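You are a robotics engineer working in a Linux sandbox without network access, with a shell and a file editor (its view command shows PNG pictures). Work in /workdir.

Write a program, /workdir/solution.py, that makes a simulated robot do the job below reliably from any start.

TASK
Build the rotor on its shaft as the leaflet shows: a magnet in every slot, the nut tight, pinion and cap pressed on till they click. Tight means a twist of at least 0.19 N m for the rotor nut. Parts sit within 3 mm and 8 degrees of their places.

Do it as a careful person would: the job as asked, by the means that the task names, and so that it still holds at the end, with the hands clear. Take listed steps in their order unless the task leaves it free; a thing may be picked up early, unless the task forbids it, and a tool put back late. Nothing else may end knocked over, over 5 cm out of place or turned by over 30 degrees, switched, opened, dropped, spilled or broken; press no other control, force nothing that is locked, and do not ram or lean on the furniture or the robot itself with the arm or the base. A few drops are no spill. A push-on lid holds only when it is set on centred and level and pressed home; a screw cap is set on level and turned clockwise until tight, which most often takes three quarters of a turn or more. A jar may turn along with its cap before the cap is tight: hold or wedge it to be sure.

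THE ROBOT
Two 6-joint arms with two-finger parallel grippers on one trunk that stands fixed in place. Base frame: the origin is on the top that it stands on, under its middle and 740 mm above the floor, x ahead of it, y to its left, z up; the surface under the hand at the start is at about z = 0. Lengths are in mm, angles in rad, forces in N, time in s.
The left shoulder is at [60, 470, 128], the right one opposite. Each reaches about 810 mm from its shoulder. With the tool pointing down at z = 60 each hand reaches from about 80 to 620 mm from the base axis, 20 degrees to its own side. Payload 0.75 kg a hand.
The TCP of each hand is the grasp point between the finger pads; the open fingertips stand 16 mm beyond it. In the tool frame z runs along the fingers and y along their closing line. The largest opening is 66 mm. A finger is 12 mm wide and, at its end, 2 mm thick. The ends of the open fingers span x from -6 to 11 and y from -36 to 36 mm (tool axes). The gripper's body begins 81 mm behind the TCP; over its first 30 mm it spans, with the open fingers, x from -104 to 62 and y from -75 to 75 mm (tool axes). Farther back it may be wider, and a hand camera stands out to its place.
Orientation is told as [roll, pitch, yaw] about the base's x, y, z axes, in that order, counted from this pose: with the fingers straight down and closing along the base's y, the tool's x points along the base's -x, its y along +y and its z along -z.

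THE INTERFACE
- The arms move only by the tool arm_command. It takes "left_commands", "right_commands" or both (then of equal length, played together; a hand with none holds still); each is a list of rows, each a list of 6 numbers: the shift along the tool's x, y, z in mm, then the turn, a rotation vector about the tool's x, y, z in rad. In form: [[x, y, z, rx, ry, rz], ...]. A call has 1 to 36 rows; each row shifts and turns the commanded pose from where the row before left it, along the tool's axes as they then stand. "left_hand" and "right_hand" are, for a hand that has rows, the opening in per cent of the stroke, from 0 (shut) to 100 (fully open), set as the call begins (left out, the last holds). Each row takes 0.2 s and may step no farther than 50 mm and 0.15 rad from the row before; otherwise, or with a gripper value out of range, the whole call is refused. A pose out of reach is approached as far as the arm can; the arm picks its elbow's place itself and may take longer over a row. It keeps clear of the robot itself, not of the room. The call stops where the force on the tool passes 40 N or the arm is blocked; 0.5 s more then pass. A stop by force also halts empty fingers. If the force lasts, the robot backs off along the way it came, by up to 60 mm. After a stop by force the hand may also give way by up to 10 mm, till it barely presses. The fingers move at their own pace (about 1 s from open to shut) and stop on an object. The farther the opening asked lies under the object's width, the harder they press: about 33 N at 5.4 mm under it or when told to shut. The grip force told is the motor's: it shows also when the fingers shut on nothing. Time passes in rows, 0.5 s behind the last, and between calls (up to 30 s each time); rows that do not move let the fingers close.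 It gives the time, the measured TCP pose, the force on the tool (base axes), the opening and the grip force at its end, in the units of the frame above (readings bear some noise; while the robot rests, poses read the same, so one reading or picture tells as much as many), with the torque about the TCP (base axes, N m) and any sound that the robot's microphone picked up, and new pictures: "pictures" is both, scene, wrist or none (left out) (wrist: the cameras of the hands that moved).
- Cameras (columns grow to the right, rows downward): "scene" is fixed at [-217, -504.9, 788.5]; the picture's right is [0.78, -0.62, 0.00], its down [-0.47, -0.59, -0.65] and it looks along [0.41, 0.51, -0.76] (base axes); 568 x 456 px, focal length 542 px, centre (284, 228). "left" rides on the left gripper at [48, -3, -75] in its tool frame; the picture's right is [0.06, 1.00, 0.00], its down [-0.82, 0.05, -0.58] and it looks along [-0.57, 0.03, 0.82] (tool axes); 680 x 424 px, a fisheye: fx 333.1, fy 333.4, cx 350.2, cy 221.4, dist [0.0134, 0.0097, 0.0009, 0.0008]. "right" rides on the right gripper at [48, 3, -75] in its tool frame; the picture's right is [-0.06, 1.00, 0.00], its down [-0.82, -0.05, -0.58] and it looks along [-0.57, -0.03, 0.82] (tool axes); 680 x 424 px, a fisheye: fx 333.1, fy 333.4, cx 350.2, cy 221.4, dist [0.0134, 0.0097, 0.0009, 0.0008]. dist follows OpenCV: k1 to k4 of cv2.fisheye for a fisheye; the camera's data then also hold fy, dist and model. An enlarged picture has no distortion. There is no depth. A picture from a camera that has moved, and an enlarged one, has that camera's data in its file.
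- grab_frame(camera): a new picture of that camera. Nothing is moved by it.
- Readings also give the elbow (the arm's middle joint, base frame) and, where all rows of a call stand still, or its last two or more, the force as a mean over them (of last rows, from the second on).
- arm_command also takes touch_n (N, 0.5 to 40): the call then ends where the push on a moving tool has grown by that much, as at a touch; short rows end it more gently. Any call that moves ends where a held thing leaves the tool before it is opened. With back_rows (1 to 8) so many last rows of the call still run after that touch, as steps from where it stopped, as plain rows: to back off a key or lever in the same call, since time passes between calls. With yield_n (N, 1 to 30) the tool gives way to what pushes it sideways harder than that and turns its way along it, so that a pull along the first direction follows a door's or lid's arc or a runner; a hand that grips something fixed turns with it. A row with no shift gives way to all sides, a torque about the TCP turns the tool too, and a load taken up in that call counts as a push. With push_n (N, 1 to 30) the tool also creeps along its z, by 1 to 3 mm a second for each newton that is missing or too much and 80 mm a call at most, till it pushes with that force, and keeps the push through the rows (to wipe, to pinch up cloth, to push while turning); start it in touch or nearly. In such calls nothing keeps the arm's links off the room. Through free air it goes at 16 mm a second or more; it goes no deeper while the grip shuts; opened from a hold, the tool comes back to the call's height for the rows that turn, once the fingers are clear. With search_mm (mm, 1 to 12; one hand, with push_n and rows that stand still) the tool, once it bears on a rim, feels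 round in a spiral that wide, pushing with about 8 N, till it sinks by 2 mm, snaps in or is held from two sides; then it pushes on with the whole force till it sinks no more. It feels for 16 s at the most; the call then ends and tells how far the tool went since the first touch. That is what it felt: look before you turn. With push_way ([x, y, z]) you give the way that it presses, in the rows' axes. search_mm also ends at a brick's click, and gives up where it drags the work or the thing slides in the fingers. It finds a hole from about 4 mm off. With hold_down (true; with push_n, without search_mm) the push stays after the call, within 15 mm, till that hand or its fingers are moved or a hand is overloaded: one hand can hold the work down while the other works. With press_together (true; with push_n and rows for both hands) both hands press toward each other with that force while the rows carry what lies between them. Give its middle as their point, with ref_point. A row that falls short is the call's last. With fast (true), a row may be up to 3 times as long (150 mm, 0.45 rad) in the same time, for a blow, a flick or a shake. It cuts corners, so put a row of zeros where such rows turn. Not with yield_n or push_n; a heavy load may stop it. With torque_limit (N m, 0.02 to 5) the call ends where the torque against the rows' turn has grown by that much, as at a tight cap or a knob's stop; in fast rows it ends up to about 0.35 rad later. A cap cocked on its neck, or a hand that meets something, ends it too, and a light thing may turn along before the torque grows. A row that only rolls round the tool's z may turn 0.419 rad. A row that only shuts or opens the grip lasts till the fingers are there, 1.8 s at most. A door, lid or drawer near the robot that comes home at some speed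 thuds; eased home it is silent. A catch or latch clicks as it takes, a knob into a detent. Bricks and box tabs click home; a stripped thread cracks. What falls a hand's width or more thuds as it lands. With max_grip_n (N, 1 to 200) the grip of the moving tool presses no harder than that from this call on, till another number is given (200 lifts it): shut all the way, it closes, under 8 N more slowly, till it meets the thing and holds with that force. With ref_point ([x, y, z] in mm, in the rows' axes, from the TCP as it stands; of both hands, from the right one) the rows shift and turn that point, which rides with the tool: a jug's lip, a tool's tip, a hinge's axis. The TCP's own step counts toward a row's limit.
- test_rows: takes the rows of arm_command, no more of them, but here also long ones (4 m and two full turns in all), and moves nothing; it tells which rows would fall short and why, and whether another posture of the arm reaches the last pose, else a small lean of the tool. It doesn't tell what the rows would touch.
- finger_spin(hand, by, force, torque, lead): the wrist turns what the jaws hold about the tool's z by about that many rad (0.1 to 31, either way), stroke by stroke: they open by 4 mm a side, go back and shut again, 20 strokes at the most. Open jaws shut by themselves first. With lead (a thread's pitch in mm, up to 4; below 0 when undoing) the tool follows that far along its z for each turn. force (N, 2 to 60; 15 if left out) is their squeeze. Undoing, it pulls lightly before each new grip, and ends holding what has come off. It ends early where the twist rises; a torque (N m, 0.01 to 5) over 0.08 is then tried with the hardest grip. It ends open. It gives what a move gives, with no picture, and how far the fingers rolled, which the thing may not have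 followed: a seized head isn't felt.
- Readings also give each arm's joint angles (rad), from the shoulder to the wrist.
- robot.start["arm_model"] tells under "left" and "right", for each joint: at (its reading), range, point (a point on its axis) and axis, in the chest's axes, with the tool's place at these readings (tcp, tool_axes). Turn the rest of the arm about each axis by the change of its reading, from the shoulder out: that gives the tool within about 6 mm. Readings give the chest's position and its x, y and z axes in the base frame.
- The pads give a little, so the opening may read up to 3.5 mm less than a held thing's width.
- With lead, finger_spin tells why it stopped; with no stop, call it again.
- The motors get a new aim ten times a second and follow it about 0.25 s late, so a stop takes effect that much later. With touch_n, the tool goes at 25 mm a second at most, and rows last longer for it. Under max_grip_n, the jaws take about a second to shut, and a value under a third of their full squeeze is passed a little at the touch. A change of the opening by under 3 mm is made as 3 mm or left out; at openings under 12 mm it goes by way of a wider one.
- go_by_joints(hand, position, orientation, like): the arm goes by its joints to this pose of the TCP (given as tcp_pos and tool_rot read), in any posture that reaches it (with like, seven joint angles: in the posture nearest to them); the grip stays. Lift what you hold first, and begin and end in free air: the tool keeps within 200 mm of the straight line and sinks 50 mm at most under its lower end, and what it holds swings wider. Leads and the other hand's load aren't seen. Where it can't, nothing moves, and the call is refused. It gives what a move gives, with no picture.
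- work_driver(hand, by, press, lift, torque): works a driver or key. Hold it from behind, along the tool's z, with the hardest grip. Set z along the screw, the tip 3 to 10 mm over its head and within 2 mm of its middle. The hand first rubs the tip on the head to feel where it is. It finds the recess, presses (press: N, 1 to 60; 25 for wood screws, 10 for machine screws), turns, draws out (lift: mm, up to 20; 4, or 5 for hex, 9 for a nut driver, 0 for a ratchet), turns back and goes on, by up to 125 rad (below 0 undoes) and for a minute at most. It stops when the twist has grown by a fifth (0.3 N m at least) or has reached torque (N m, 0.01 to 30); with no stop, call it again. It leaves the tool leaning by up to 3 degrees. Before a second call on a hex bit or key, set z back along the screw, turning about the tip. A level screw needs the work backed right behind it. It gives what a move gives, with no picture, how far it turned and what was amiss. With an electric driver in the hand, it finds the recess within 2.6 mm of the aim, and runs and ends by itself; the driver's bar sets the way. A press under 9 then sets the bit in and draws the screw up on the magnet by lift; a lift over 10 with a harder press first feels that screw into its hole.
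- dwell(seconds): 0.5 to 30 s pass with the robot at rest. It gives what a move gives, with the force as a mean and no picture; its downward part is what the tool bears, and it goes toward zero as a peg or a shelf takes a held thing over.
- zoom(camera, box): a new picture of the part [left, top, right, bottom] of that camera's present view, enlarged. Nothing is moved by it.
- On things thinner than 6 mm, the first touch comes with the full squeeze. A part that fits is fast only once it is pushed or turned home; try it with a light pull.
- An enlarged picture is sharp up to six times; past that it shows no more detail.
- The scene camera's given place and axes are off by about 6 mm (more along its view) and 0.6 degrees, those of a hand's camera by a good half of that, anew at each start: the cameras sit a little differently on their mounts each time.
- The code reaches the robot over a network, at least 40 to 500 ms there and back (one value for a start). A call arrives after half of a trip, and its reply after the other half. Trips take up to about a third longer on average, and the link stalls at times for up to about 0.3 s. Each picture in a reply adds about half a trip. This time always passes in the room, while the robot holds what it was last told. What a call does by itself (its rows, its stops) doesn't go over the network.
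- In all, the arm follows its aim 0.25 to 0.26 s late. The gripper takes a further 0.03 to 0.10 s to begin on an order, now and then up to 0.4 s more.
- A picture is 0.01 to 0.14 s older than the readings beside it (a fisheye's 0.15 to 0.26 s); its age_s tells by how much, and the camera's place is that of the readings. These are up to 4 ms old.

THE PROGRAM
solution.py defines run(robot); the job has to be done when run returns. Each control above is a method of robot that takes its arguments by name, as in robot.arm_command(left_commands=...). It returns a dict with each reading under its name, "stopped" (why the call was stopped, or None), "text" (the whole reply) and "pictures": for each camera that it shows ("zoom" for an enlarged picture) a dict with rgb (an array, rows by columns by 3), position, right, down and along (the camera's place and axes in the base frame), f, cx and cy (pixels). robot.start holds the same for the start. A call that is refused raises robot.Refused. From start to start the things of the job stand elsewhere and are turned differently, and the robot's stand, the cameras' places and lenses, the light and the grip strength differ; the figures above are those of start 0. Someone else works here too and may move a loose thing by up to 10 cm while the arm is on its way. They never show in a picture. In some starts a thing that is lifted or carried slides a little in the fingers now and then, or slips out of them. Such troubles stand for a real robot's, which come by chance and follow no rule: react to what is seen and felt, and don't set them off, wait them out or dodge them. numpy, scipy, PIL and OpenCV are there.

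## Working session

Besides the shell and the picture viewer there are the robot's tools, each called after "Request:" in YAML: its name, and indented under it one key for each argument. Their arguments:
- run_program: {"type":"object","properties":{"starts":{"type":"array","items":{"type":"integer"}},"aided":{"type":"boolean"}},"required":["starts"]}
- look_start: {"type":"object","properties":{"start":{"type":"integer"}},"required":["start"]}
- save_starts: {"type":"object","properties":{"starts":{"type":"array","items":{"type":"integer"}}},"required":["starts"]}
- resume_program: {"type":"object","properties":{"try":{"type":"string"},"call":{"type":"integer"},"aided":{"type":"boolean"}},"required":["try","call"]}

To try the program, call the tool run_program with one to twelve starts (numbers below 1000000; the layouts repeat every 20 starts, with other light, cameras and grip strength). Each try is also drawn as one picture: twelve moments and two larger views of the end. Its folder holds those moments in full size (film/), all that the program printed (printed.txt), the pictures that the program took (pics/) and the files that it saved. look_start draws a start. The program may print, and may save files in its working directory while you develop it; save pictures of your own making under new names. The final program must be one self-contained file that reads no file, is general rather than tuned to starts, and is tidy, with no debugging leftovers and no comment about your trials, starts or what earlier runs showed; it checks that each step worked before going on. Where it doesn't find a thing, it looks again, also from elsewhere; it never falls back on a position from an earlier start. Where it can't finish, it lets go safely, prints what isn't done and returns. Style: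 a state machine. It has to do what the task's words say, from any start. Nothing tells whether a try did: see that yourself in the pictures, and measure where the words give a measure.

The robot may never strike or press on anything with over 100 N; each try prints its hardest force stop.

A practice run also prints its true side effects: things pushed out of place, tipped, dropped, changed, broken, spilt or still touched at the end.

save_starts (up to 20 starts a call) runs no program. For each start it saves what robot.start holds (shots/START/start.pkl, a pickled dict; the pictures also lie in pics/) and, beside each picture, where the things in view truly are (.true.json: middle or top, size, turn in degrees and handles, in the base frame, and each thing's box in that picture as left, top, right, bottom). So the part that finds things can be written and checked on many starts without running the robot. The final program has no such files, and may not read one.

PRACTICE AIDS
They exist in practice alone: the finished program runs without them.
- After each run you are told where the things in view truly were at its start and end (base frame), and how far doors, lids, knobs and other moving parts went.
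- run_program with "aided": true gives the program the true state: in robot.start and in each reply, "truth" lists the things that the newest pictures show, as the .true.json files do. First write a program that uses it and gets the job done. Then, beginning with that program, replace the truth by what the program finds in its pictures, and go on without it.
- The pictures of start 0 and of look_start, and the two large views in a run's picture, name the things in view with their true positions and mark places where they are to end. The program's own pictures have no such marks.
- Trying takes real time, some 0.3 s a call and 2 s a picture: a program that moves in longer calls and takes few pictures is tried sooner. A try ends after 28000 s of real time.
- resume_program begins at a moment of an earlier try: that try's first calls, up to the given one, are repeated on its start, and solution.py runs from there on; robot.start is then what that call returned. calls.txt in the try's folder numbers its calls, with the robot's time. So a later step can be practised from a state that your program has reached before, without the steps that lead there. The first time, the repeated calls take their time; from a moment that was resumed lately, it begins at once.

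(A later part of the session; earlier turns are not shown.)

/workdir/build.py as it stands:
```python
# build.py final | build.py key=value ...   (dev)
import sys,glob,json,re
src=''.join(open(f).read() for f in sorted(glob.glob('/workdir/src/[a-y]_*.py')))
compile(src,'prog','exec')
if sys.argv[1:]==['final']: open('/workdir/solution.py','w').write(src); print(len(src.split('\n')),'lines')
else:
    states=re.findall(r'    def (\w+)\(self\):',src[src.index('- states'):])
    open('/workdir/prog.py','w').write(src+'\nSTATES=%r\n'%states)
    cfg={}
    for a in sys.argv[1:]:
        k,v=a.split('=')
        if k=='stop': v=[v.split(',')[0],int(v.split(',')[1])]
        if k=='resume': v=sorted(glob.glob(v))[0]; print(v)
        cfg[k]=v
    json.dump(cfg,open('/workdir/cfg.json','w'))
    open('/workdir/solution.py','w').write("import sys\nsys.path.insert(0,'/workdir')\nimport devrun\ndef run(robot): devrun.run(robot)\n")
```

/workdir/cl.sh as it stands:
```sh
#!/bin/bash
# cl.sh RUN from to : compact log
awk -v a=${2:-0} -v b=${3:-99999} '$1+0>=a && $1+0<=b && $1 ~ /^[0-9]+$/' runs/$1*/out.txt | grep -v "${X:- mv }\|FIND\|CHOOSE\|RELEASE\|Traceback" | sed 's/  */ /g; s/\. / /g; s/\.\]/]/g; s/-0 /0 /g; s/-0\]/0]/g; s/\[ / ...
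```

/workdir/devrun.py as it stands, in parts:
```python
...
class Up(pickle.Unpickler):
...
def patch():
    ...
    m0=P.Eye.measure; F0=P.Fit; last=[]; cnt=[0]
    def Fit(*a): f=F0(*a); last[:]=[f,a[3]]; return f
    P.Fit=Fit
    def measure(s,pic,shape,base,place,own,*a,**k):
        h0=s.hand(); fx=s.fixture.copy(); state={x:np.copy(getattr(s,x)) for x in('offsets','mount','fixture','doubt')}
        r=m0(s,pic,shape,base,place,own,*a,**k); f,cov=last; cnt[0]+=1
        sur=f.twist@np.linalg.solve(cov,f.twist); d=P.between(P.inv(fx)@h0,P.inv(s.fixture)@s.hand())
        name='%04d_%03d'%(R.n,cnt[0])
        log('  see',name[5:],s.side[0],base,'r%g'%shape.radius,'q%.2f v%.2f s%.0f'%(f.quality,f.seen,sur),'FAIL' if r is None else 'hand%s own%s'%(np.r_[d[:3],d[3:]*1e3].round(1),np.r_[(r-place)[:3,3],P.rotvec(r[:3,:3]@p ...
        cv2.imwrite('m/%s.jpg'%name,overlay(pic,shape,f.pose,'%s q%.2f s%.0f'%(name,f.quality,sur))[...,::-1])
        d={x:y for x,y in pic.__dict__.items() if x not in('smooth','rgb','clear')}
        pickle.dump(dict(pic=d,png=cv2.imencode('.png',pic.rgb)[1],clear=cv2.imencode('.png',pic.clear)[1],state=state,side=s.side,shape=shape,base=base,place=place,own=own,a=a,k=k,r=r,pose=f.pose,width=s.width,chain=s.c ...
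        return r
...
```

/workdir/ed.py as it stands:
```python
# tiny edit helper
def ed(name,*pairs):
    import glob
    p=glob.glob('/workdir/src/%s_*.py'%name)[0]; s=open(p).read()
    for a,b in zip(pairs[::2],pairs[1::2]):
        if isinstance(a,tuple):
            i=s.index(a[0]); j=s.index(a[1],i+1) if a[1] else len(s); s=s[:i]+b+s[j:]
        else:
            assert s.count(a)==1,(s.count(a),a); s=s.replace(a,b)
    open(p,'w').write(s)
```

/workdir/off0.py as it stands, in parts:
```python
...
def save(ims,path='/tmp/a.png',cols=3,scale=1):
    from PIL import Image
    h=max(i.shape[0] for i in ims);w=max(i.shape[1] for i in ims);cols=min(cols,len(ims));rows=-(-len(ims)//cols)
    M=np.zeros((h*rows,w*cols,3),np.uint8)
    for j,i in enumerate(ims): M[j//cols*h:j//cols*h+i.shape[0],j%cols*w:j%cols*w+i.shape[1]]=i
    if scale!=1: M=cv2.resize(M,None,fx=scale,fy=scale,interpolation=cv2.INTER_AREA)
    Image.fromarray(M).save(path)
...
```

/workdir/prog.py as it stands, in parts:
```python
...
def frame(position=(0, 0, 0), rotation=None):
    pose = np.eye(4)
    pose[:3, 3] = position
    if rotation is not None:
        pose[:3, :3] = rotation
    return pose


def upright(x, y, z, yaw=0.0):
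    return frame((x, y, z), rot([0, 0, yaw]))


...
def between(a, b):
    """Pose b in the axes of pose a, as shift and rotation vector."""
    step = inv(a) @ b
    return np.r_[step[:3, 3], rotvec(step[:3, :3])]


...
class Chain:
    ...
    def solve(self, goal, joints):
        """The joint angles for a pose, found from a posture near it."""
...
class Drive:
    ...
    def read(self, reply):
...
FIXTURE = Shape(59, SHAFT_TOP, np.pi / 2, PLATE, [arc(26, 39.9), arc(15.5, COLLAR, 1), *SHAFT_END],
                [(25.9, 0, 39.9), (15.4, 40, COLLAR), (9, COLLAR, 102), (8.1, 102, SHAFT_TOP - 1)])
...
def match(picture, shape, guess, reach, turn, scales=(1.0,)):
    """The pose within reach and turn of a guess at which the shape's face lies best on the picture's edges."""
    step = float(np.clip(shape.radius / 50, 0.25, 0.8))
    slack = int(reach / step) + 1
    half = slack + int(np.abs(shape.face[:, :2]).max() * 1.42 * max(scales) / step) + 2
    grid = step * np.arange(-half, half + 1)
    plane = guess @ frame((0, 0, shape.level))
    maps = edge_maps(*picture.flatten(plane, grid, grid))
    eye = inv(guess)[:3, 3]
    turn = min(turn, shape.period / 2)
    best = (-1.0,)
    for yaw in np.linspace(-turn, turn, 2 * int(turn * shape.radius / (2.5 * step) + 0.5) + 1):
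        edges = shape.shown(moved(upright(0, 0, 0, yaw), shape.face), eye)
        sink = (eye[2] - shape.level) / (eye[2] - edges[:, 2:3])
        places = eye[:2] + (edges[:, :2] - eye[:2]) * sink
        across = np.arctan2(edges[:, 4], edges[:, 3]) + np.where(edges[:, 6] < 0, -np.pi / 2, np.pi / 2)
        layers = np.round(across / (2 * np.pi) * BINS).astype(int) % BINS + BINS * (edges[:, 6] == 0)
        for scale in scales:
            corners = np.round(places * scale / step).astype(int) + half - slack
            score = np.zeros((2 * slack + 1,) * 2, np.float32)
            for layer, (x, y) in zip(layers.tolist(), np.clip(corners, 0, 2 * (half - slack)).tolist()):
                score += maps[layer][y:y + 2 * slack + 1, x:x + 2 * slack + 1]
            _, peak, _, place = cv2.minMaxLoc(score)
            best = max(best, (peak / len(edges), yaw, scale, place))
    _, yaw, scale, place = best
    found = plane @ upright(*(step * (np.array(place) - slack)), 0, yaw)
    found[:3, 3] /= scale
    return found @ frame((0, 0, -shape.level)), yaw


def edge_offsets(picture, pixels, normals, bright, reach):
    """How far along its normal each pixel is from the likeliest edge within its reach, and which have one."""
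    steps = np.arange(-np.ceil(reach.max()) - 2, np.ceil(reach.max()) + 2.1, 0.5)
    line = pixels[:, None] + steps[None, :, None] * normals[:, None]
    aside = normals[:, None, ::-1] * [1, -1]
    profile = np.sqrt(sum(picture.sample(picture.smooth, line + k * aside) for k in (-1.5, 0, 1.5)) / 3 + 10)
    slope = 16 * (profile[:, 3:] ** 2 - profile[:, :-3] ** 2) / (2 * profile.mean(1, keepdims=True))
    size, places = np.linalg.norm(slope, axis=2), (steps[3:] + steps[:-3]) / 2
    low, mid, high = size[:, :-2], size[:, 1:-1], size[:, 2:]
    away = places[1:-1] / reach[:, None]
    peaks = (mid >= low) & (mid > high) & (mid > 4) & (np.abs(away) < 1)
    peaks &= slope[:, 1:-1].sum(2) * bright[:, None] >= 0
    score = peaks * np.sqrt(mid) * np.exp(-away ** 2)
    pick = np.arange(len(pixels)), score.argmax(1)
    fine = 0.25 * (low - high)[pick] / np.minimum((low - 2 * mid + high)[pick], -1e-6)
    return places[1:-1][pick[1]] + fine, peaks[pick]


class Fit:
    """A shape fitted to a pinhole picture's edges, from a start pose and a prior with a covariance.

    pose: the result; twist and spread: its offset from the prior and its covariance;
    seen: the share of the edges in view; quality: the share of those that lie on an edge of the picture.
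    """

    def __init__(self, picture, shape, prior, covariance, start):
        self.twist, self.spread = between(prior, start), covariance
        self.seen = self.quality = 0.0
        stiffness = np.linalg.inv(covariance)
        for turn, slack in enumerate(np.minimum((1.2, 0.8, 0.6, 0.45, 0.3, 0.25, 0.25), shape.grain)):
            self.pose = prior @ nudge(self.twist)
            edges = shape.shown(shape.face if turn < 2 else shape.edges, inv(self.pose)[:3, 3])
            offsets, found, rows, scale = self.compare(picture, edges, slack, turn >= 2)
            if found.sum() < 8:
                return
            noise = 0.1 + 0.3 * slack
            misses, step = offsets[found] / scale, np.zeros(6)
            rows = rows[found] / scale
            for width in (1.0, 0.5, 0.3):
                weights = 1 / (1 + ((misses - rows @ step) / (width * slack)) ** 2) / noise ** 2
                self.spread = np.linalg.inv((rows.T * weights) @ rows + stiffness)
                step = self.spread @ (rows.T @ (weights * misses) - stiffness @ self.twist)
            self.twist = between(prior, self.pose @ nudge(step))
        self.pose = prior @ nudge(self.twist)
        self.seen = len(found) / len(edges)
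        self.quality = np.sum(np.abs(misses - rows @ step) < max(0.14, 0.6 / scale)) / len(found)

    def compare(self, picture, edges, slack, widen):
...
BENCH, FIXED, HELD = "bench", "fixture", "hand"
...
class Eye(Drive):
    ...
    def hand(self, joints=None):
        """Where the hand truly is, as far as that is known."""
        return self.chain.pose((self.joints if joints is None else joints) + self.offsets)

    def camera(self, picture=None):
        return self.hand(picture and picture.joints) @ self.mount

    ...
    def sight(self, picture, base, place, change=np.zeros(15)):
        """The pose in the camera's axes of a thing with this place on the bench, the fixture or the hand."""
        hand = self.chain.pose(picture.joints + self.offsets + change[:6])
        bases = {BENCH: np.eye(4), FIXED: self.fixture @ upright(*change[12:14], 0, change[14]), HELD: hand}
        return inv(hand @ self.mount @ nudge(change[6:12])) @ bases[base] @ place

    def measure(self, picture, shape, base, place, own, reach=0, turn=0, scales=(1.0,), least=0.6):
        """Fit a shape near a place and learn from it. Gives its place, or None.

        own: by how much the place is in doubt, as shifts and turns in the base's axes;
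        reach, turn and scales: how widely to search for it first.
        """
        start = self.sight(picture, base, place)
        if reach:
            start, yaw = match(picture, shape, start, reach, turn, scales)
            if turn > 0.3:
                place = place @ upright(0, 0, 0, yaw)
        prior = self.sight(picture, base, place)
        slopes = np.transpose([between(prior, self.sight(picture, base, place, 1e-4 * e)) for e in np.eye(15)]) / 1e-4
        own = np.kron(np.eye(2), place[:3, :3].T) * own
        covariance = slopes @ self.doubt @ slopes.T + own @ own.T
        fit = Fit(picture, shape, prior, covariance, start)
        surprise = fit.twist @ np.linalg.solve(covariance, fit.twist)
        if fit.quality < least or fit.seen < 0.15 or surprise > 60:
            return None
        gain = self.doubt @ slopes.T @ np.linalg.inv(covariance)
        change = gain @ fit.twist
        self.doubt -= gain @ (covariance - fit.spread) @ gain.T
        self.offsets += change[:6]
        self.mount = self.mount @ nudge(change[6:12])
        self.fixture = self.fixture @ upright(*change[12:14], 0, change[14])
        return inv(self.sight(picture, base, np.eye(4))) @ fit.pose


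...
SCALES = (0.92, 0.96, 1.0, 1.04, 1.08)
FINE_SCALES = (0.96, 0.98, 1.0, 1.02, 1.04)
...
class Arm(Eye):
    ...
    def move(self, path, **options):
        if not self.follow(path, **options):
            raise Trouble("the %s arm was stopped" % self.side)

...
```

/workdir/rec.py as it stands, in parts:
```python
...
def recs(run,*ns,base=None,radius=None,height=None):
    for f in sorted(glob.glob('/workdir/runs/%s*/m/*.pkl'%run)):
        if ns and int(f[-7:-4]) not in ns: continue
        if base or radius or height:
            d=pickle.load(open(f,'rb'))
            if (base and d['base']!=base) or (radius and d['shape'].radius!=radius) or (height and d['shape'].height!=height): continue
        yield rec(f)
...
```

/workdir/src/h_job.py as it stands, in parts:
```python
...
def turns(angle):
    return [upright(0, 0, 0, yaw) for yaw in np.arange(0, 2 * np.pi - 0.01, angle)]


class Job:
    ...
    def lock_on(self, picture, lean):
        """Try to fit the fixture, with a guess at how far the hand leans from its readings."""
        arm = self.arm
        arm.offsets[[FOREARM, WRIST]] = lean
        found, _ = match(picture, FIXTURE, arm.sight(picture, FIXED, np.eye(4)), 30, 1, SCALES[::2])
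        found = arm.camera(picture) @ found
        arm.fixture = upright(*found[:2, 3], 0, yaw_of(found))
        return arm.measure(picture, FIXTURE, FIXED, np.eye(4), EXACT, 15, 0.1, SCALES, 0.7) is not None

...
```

Request:
run_program:
  starts: [21,23,24]

```text
start 21: the program ran to its end; ended at 766 s after 390 calls; force stops 0; side effects: ipm nut is still touched; picture: runs/020_start21/film.png
truly, at the start (base frame, mm): brass end ring middle [40.0, 95.0, 4.0], turned -160.0 degrees; brass end ring middle [41.0, 322.0, 4.0], turned 154.0 degrees; slotted rotor core middle [153.0, 143.0, 10.0], turned -172.0 degrees; slotted rotor core middle [251.0, 319.0, 10.0], turned -179.0 degrees; rotor magnet middle [63.0, -90.0, 16.0], turned -81.0 degrees; rotor magnet middle [68.0, -126.0, 16.0], turned -81.0 degrees; rotor magnet middle [73.0, -161.0, 16.0], turned -81.0 degrees; rotor magnet middle [79.0, -197.0, 16.0], turned -81.0 degrees; rotor magnet middle [84.0, -233.0, 16.0], turned -81.0 degrees; rotor magnet middle [89.0, -268.0, 16.0], turned -81.0 degrees; rotor magnet middle [128.0, -80.0, 16.0], turned -81.0 degrees; rotor magnet middle [133.0, -116.0, 16.0], turned -81.0 degrees; rotor magnet middle [138.0, -152.0, 16.0], turned -81.0 degrees; rotor magnet middle [144.0, -187.0, 16.0], turned -81.0 degrees; rotor magnet middle [149.0, -223.0, 16.0], turned -81.0 degrees; rotor magnet middle [154.0, -259.0, 16.0], turned -81.0 degrees
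truly, at the end (base frame, mm): brass end ring middle [200.0, 40.0, 98.0], turned -180.0 degrees; brass end ring middle [200.0, 40.0, 50.0], turned 180.0 degrees; slotted rotor core middle [201.0, 40.0, 64.0], turned -178.0 degrees; slotted rotor core middle [200.0, 40.0, 84.0], turned -180.0 degrees; rotor magnet middle [182.0, 50.0, 64.0], turned -28.0 degrees; rotor magnet middle [200.0, 61.0, 64.0], turned -88.0 degrees; rotor magnet middle [218.0, 52.0, 64.0], turned 32.0 degrees; rotor magnet middle [219.0, 30.0, 64.0], turned -29.0 degrees; rotor magnet middle [201.0, 19.0, 64.0], turned -90.0 degrees; rotor magnet middle [183.0, 29.0, 64.0], turned -149.0 degrees; rotor magnet middle [182.0, 50.0, 84.0], turned -30.0 degrees; rotor magnet middle [201.0, 61.0, 84.0], turned 90.0 degrees; rotor magnet middle [219.0, 51.0, 84.0], turned 29.0 degrees; rotor magnet middle [219.0, 30.0, 84.0], turned -30.0 degrees; rotor magnet middle [201.0, 19.0, 84.0], turned -90.0 degrees; rotor magnet middle [182.0, 29.0, 84.0], turned -152.0 degrees

start 23: the program ran to its end; ended at 826 s after 335 calls; force stops 0; side effects: none; picture: runs/020_start23/film.png
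truly, at the start (base frame, mm): brass end ring middle [45.0, 106.0, 4.0], turned -130.0 degrees; brass end ring middle [18.0, 242.0, 4.0], turned 160.0 degrees; slotted rotor core middle [183.0, 148.0, 10.0], turned -176.0 degrees; slotted rotor core middle [200.0, 276.0, 10.0], turned -129.0 degrees; rotor magnet middle [23.0, -92.0, 16.0], turned -93.0 degrees; rotor magnet middle [21.0, -127.0, 16.0], turned -93.0 degrees; rotor magnet middle [19.0, -163.0, 16.0], turned -93.0 degrees; rotor magnet middle [17.0, -199.0, 16.0], turned -93.0 degrees; rotor magnet middle [15.0, -235.0, 16.0], turned -93.0 degrees; rotor magnet middle [13.0, -271.0, 16.0], turned -93.0 degrees; rotor magnet middle [89.0, -95.0, 16.0], turned -93.0 degrees; rotor magnet middle [87.0, -131.0, 16.0], turned -93.0 degrees; rotor magnet middle [85.0, -167.0, 16.0], turned -93.0 degrees; rotor magnet middle [83.0, -203.0, 16.0], turned -93.0 degrees; rotor magnet middle [81.0, -239.0, 16.0], turned -93.0 degrees; rotor magnet middle [79.0, -275.0, 16.0], turned -93.0 degrees
truly, at the end (base frame, mm): brass end ring middle [199.0, 40.0, 50.0], turned -180.0 degrees; brass end ring middle [18.0, 242.0, 4.0], turned 160.0 degrees; slotted rotor core middle [200.0, 40.0, 64.0], turned 179.0 degrees; slotted rotor core middle [200.0, 40.0, 84.0], turned -179.0 degrees; rotor magnet middle [200.0, 61.0, 64.0], turned -91.0 degrees; rotor magnet middle [218.0, 49.0, 64.0], turned 28.0 degrees; rotor magnet middle [217.0, 28.0, 64.0], turned -32.0 degrees; rotor magnet middle [199.0, 19.0, 64.0], turned -92.0 degrees; rotor magnet middle [181.0, 30.0, 64.0], turned -150.0 degrees; rotor magnet middle [218.0, 51.0, 84.0], turned 31.0 degrees; rotor magnet middle [219.0, 30.0, 84.0], turned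 -29.0 degrees; rotor magnet middle [200.0, 19.0, 84.0], turned -89.0 degrees; rotor magnet middle [182.0, 29.0, 84.0], turned -149.0 degrees; rotor magnet middle [81.0, -239.0, 16.0], turned -93.0 degrees; rotor magnet middle [78.0, -275.0, 16.0], turned -93.0 degrees; pinion bearing middle [283.0, 287.0, 5.0], turned -80.0 degrees
crash Trouble('no magnet is in sight')

start 24: the program ran to its end; ended at 668 s after 330 calls; force stops 0; side effects: none; picture: runs/020_start24/film.png
truly, at the start (base frame, mm): brass end ring middle [99.0, 107.0, 4.0], turned -178.0 degrees; brass end ring middle [61.0, 265.0, 4.0], turned 163.0 degrees; slotted rotor core middle [198.0, 203.0, 10.0], turned -167.0 degrees; slotted rotor core middle [178.0, 294.0, 10.0], turned -173.0 degrees; rotor magnet middle [113.0, -47.0, 16.0], turned -97.0 degrees; rotor magnet middle [108.0, -83.0, 16.0], turned -97.0 degrees; rotor magnet middle [104.0, -119.0, 16.0], turned -97.0 degrees; rotor magnet middle [100.0, -154.0, 16.0], turned -97.0 degrees; rotor magnet middle [96.0, -190.0, 16.0], turned -97.0 degrees; rotor magnet middle [91.0, -226.0, 16.0], turned -97.0 degrees; rotor magnet middle [178.0, -55.0, 16.0], turned -97.0 degrees; rotor magnet middle [174.0, -91.0, 16.0], turned -97.0 degrees; rotor magnet middle [170.0, -126.0, 16.0], turned -97.0 degrees; rotor magnet middle [165.0, -162.0, 16.0], turned -97.0 degrees; rotor magnet middle [161.0, -198.0, 16.0], turned -97.0 degrees; rotor magnet middle [157.0, -234.0, 16.0], turned -97.0 degrees
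truly, at the end (base frame, mm): brass end ring middle [200.0, 39.0, 50.0], turned 177.0 degrees; brass end ring middle [61.0, 265.0, 4.0], turned 163.0 degrees; slotted rotor core middle [200.0, 40.0, 64.0], turned 179.0 degrees; slotted rotor core middle [200.0, 40.0, 84.0], turned 180.0 degrees; rotor magnet middle [182.0, 50.0, 64.0], turned 149.0 degrees; rotor magnet middle [200.0, 61.0, 64.0], turned 89.0 degrees; rotor magnet middle [218.0, 50.0, 64.0], turned 29.0 degrees; rotor magnet middle [217.0, 29.0, 64.0], turned -30.0 degrees; rotor magnet middle [200.0, 19.0, 64.0], turned -90.0 degrees; rotor magnet middle [182.0, 29.0, 64.0], turned -151.0 degrees; rotor magnet middle [182.0, 50.0, 84.0], turned -29.0 degrees; rotor magnet middle [200.0, 60.0, 84.0], turned 90.0 degrees; rotor magnet middle [218.0, 50.0, 84.0], turned 29.0 degrees; rotor magnet middle [218.0, 29.0, 84.0], turned -30.0 degrees; rotor magnet middle [200.0, 19.0, 84.0], turned -91.0 degrees; rotor magnet middle [182.0, 29.0, 84.0], turned -150.0 degrees
crash Trouble('no ring is in sight')
```

```bash
cd /workdir; python3 sm.py 020
```

```text
020_start21
 0 rin @0/0s m(0.1,0.3) su10 sh0 z-0.1
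 1 cor @68/140s m(0.3,0.2) su9 sh1 z-0.3
 2 mag @92/186s m(0.2,0.6) su7 sh-1 z0.4
 3 mag @109/222s m(-0.1,0.2) su8 sh-1 z0.5
 4 mag @126/254s m(0.2,-0.2) su1 m(-0.6,-0.1) su8 sh-2 z0.2
 5 mag @150/296s m(0.5,0.0) su10 sh-1 z-0.3
 6 mag @168/334s m(-0.0,0.2) su9 sh-2 z-0.3
 7 mag @186/373s F071:h0.75 m(-0.3,0.1) su7 sh-2 z0.8
 8 cor @204/408s m(0.1,0.2) su7 sh0 z0.1
 9 mag @236/467s m(-0.2,-0.2) su1 m(-0.5,0.1) su8 sh-2 z0.1
 10 mag @261/510s m(-0.2,-0.3) su8 sh-0 z0.8
 11 mag @279/542s m(-0.5,-0.1) su10 sh-2 z0.2
 12 mag @298/576s m(-0.2,-0.4) su8 sh-2 z0.6
 13 mag @317/610s m(-0.0,-0.3) su9 sh-2 z-0.9
 14 mag @333/643s m(0.5,0.1) su8 sh-1 z-0.2
 15 rin @354/680s m(0.2,0.1) su8 sh2 z0.1
 16 nut @380/743s
020_start23
 0 rin @0/0s F002:f0.35 F012:b0.16 m(0.5,0.0) su8 sh1 z0.1
 1 cor @68/183s m(0.1,0.3) su7 sh3 z-0.1
 2 mag @87/224s m(-0.0,0.1) su8 sh-1 z0.6
 3 mag @111/283s m(0.3,0.1) su8 sh-2 z0.6
 4 mag @129/324s m(-0.4,-0.2) su10 sh-2 z0.6
 5 mag @147/367s m(-0.1,-0.2) su6 sh-1 z0.2
 6 mag @169/424s m(0.2,0.4) su9 sh-2 z-0.6
 7 mag @187/476s m(0.0,-0.1) su9 sh-1 z0.4
 8 cor @213/555s m(-0.1,-0.1) su7 sh-0 z-0.4
 9 mag @233/605s F078:b0.57 F079:b0.57 m(0.2,0.4) su6 sh-2 z0.4
 10 mag @259/663s m(0.3,0.0) su7 sh-2 z0.3
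 11 mag @281/711s m(-0.4,-0.2) su8 sh-2 z-0.1
 12 mag @303/756s m(-0.7,0.2) su12 sh2 F113:f0.56 NOCHECK
 13 mag @335/824s <335:no magnet is in sight> !!prog.Trouble: no magnet is in sight
020_start24
 0 rin @0/0s F015:h0.74 m(-0.3,-0.5) su7 sh1 z-0.1
 1 cor @59/131s m(-0.4,-0.3) su10 sh-0 z-0.2
 2 mag @76/164s m(0.6,0.3) su11 sh-1 z0.9
 3 mag @99/212s m(0.4,-0.1) su2 F041:h0.80 m(-0.3,-0.3) su10 sh-1 z0.1
 4 mag @120/250s m(-0.1,0.1) su7 sh1 z0.9
 5 mag @136/281s m(0.3,0.1) su8 sh-0 z-0.1
 6 mag @153/315s m(-0.2,0.1) su9 sh-2 z0.6
 7 mag @170/352s m(-0.0,0.0) su7 sh1 z0.3
 8 cor @188/390s m(-0.4,-0.0) su10 sh-0 z-0.2
 9 mag @206/432s m(-0.1,0.1) su10 sh-2 z0.2
 10 mag @228/475s m(0.1,0.0) su10 sh-1 z0.4
 11 mag @250/514s m(-0.5,-0.2) su5 sh1 z0.4
 12 mag @271/552s m(0.3,0.3) su9 sh0 z1.3
 13 mag @292/591s m(0.0,0.4) su7 sh-0 z0.4
 14 mag @311/631s m(-0.2,-0.0) su10 sh-1 F123:f0.53 NOCHECK
 15 rin @328/662s F124:b0.27 <330:no ring is in sight> !!prog.Trouble: no ring is in sight
```

```bash
cd /workdir && ./cl.sh 020_start21 380; ls runs/020_start21/ck | tail -1; python3 - <<'E'
import sys; sys.path.insert(0,'/workdir')
import glob,cv2
from off0 import save
F=[glob.glob('runs/020_start%s/m/*_%03d.jpg'%a)[0] for a in((23,78),(23,79),(23,113),(24,123))]+sorted(glob.glob('runs/020_start21/m/0*.jpg'))[-4:]
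save([cv2.resize(cv2.imread(f)[...,::-1],(480,480),interpolation=cv2.INTER_AREA) for f in F],'/tmp/a.png',4)
E
```

```text
 380 743.6 see 142 l fixture r28 q1.00 v1.00 s1 hand[-0.1 -0.1 0.1 0 0.1 0.1] own[0.1 -0.2 0.1 0.9 0.9 7 ]
 380 743.6 = check [0.12 -0.17 0.05 0 0 0.01]
 382 748.6 see 143 l bench r14 q1.00 v1.00 s1 hand[0.6 1.1 -1.9 4.9 -2.6 0.2] own[-1.1 4.3 0.1 0.4 0 -33.5]
 382 748.6 PICK 16 nut
 387 756.6 see 144 l hand r14 q0.98 v0.82 s5 hand[0 0 0 0 0 0] own[1.1 0 0.1 0.5 0.6 0.1]
 387 756.6 CARRY 16 nut
 390 765.6 see 145 l hand r14 q0.91 v0.82 s0 hand[0 0 0 0 0 0] own[0 0 0 0.2 0 -0.8]
 390 765.6 see 146 l fixture r59 q0.89 v0.87 s1 hand[2.1 -1.4 2.5 0.2 -11.5 2.1] own[0 0 0 0 -0.1 0 ]
 390 765.6 stop
0390_enter_16.pkl
```

View /tmp/a.png

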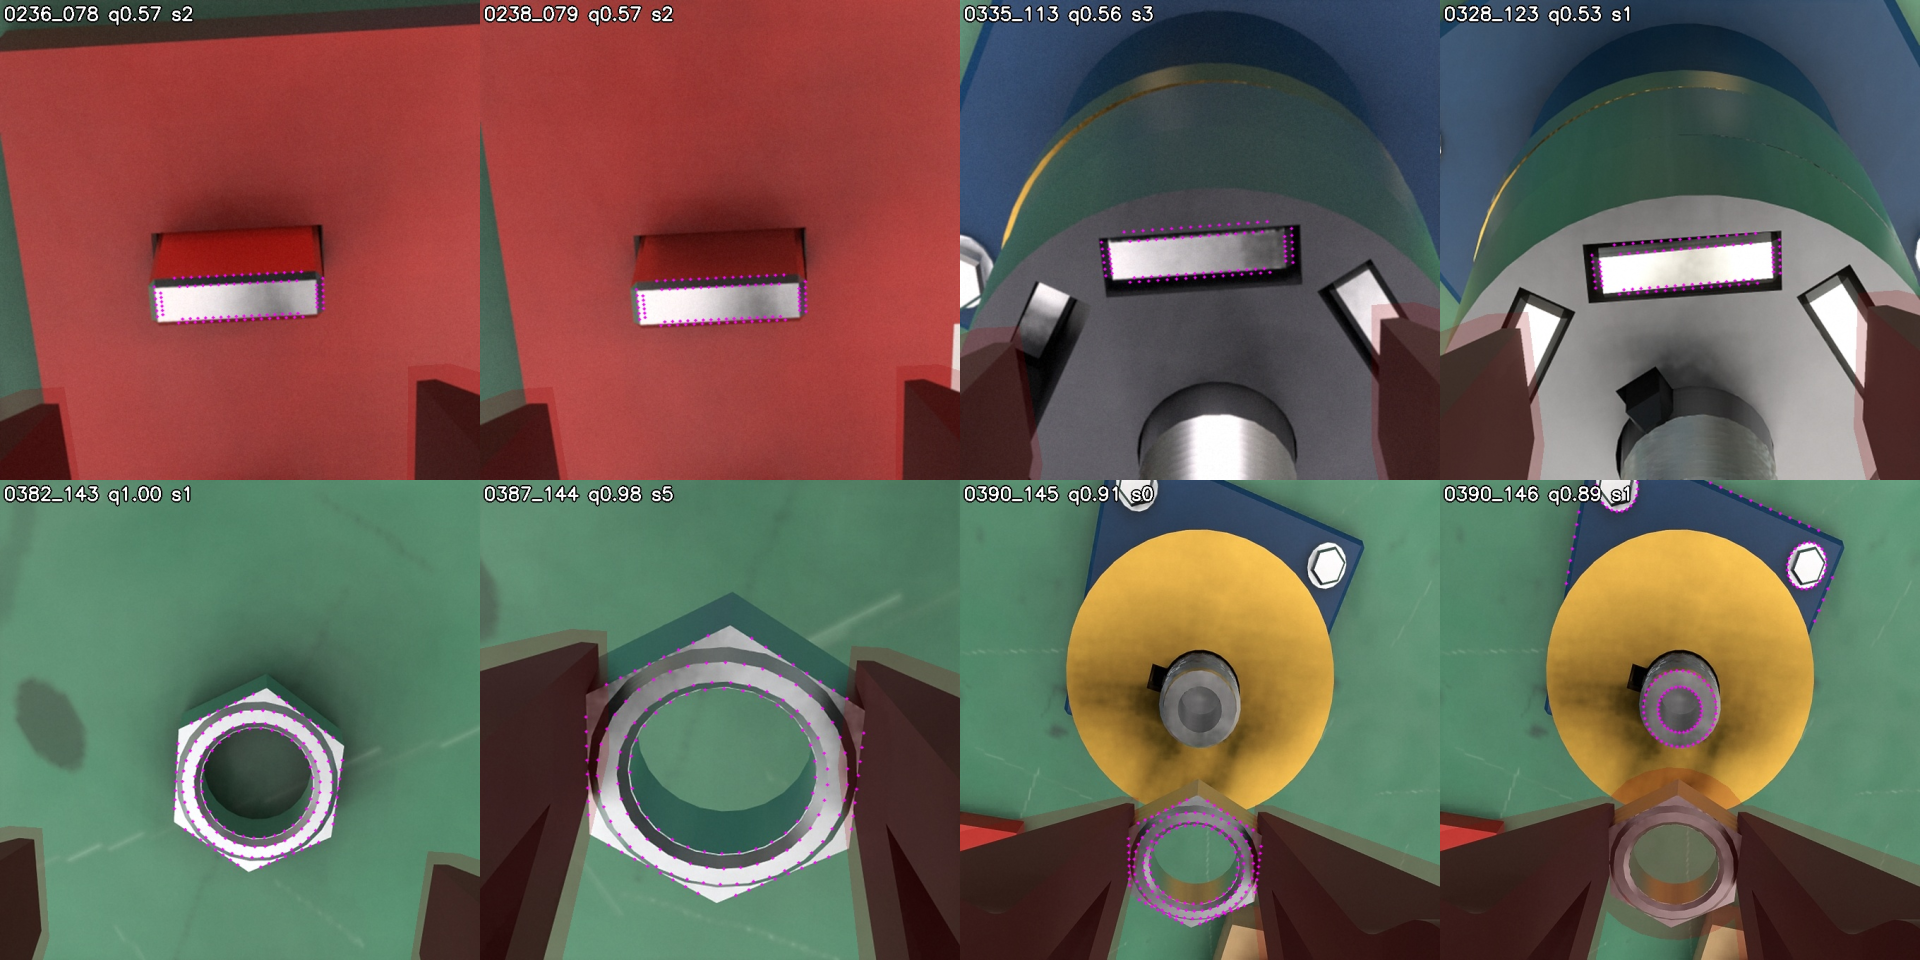

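```bash
cd /workdir && python3 - <<'E'
from ed import ed
ed('d','''    """The pose within reach and turn of a guess at which the shape's face lies best on the picture's edges."""
    step = float(np.clip(shape.radius / 50, 0.25, 0.8))''','''    """The poses near a guess at which the shape's face lies best on the picture's edges, and their turns.

    There is one for each scale, the best first.
    """
    step = float(np.clip(shape.radius / 60, 0.15, 0.8))''',
"    best = (-1.0,)\n","    best = {scale: (-1.0,) for scale in scales}\n",
("            best = max(best, (peak","def edge_offsets"),'''            best[scale] = max(best[scale], (peak / len(edges), yaw, scale, place))
    results = []
    for _, yaw, scale, place in sorted(best.values(), reverse=True):
        found = plane @ upright(*(step * (np.array(place) - slack)), 0, yaw)
        found[:3, 3] /= scale
        results.append((found @ frame((0, 0, -shape.level)), yaw))
    return results


''')
ed('e',("        start = self.sight(picture, base, place)\n","        prior = self"),'''        starts = [(self.sight(picture, base, place), 0)]
        if reach:
            starts = match(picture, shape, starts[0][0], reach, turn, scales)
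            if turn > 0.3:
                place = place @ upright(0, 0, 0, starts[0][1])
''',
'''        fit = Fit(picture, shape, prior, covariance, start)
        surprise = fit.twist @ np.linalg.solve(covariance, fit.twist)
        if fit.quality < least or fit.seen < 0.15 or surprise > 60:
''','''        fits = [Fit(picture, shape, prior, covariance, start) for start, _ in starts]
        fit = max(fits, key=lambda fit: fit.quality - 0.005 * fit.surprise)
        if fit.quality < least or fit.seen < 0.15 or fit.surprise > 60:
''')
ed('d',"self.seen = self.quality = 0.0","self.seen = self.quality = self.surprise = 0.0",
"        self.seen = len(found) / len(edges)\n","        self.seen = len(found) / len(edges)\n        self.surprise = self.twist @ stiffness @ self.twist\n",
'''    pose: the result; twist and spread: its offset from the prior and its covariance;
''','''    pose: the result; twist and spread: its offset from the prior and its covariance; surprise: that offset's
    square in standard deviations;
''')
ed('h',"found, _ = match(picture, FIXTURE, arm.sight(picture, FIXED, np.eye(4)), 30, 1, SCALES[::2])\n        found = arm.camera(picture) @ found",
"found, _ = match(picture, FIXTURE, arm.sight(picture, FIXED, np.eye(4)), 30, 1, SCALES[::2])[0]\n        found = arm.camera(picture) @ found")
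s=open('devrun.py').read()
s=s.replace("def Fit(*a): f=F0(*a); last[:]=[f,a[3]]; return f","def Fit(*a): f=F0(*a); last.append(f); return f").replace("r=m0(s,pic,shape,base,place,own,*a,**k); f,cov=last; cnt[0]+=1","last.clear(); r=m0(s,pic,shape,base,place,own,*a,**k); f=max(last,key=lambda f:f.quality-0.005*f.surprise); cnt[0]+=1").replace("sur=f.twist@np.linalg.solve(cov,f.twist)","sur=f.surprise")
open('devrun.py','w').write(s)
E
python3 build.py; cat >> rec.py <<'E'
_F=prog.Fit; FITS=[]
def _Fit(*a): f=_F(*a); FITS.append(f); return f
prog.Fit=_Fit
def redo(d,shape=None,own=None,*a,place=None,**k):
    FITS.clear(); e=d['e']; e.__dict__.update({k:v.copy() for k,v in d['state'].items()}); h=e.hand()
    r=e.measure(d['p'],shape or d['shape'],d['base'],d['place'] if place is None else place,d['own'] if own is None else own,*(a or d['a']),**(k or d['k']))
    f=max(FITS,key=lambda f:f.quality-0.005*f.surprise); f.move=between(h,e.hand()); f.result=r; return f
E
cat > /tmp/t1.py <<'E'
import sys; sys.path.insert(0,'/workdir')
from rec import *
D=[d for d in recs('020',radius=10,height=20)]
for base in('bench','fixture','hand'):
    I=[d for d in D if d['base']==base]; t=time.time()
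    if base=='bench':
        for sc in (FINE_SCALES,np.arange(.92,1.09,.02)):
            F=[redo(d,None,None,12,.15,sc) for d in I]; print(base,(time.time()-t)/len(I),np.sort([f.quality for f in F])[:8],np.sort([f.move[2] for f in F])[[0,1,2,-3,-2,-1]])
    else:
        F=[redo(d) for d in I]; print(base,len(I),np.sort([f.quality for f in F])[:14])
E
python3 /tmp/t1.py; ./cl.sh 020_start23 228 245
```

```text
bench 0.10024749570422703 [0.93 0.97 0.97 0.97 0.98 0.98 0.98 0.98] [-1.07 -0.79 -0.56  0.73  0.9   1.61]
bench 0.24724887477027047 [0.93 0.97 0.97 0.97 0.98 0.98 0.98 0.98] [-1.07 -0.79 -0.57  0.73  0.9   1.61]
fixture 34 [0.53 0.55 0.58 0.62 0.64 0.64 0.67 0.67 0.68 0.69 0.7  0.7  0.72 0.72]
hand 115 [0.75 0.8  0.81 0.81 0.82 0.82 0.83 0.83 0.83 0.84 0.84 0.84 0.85 0.85]
 228 594.6 see 075 l hand r28 q0.91 v0.88 s0 hand[0 0 0 0 0 0] own[0 0 0 0.5 0.4 0.4]
 228 594.6 see 076 l fixture r59 q0.98 v0.52 s0 hand[0 0.1 0.2 0.6 0.1 0.4] own[0 0 0 0 0 0]
 229 598.0 = miss [-0.09 -0.12]
 229 598.0 = sunk 7.146
 229 598.0 LOWER 8 core
 230 601.2 = short -0.088
 231 602.9 INSPECT 8 core
 233 605.2 see 077 l fixture r28 q0.97 v1.00 s2 hand[-0.1 -0.6 -0.3 -1.4 -0.7 0.6] own[0 0.2 -0.4 -0.3 -0.8 -4.2]
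 233 605.2 = check [0.04 0.21 -0.39 0 0 0 ]
 236 617.5 see 078 r bench r10 q0.57 v1.00 s2 FAIL
 238 622.2 see 079 r bench r10 q0.57 v1.00 s2 FAIL
 240 627.0 see 080 r bench r10 q0.98 v1.00 s0 hand[-0.6 0.1 -0.6 0.3 3.1 -0.1] own[0.4 0.2 0 0.1 0 -10.9]
 240 627.0 PICK 9 magnet
```

```bash
cd /workdir && ls && wc -l src/*
```

```text
__pycache__
build.py
cfg.json
cl.sh
dev.py
devrun.py
ed.py
kin0.py
lag.py
lib0.py
mont.py
off0.py
pics
plotq.py
prog.py
rec.py
runs
shots
show.py
sm.py
solution.py
src
start0
vis.py
x1.py
   76 src/a_geom.py
  180 src/b_arm.py
  123 src/c_shapes.py
  168 src/d_vision.py
   65 src/e_eye.py
   80 src/f_bench.py
  119 src/g_hand.py
  381 src/h_job.py
 1192 total
```

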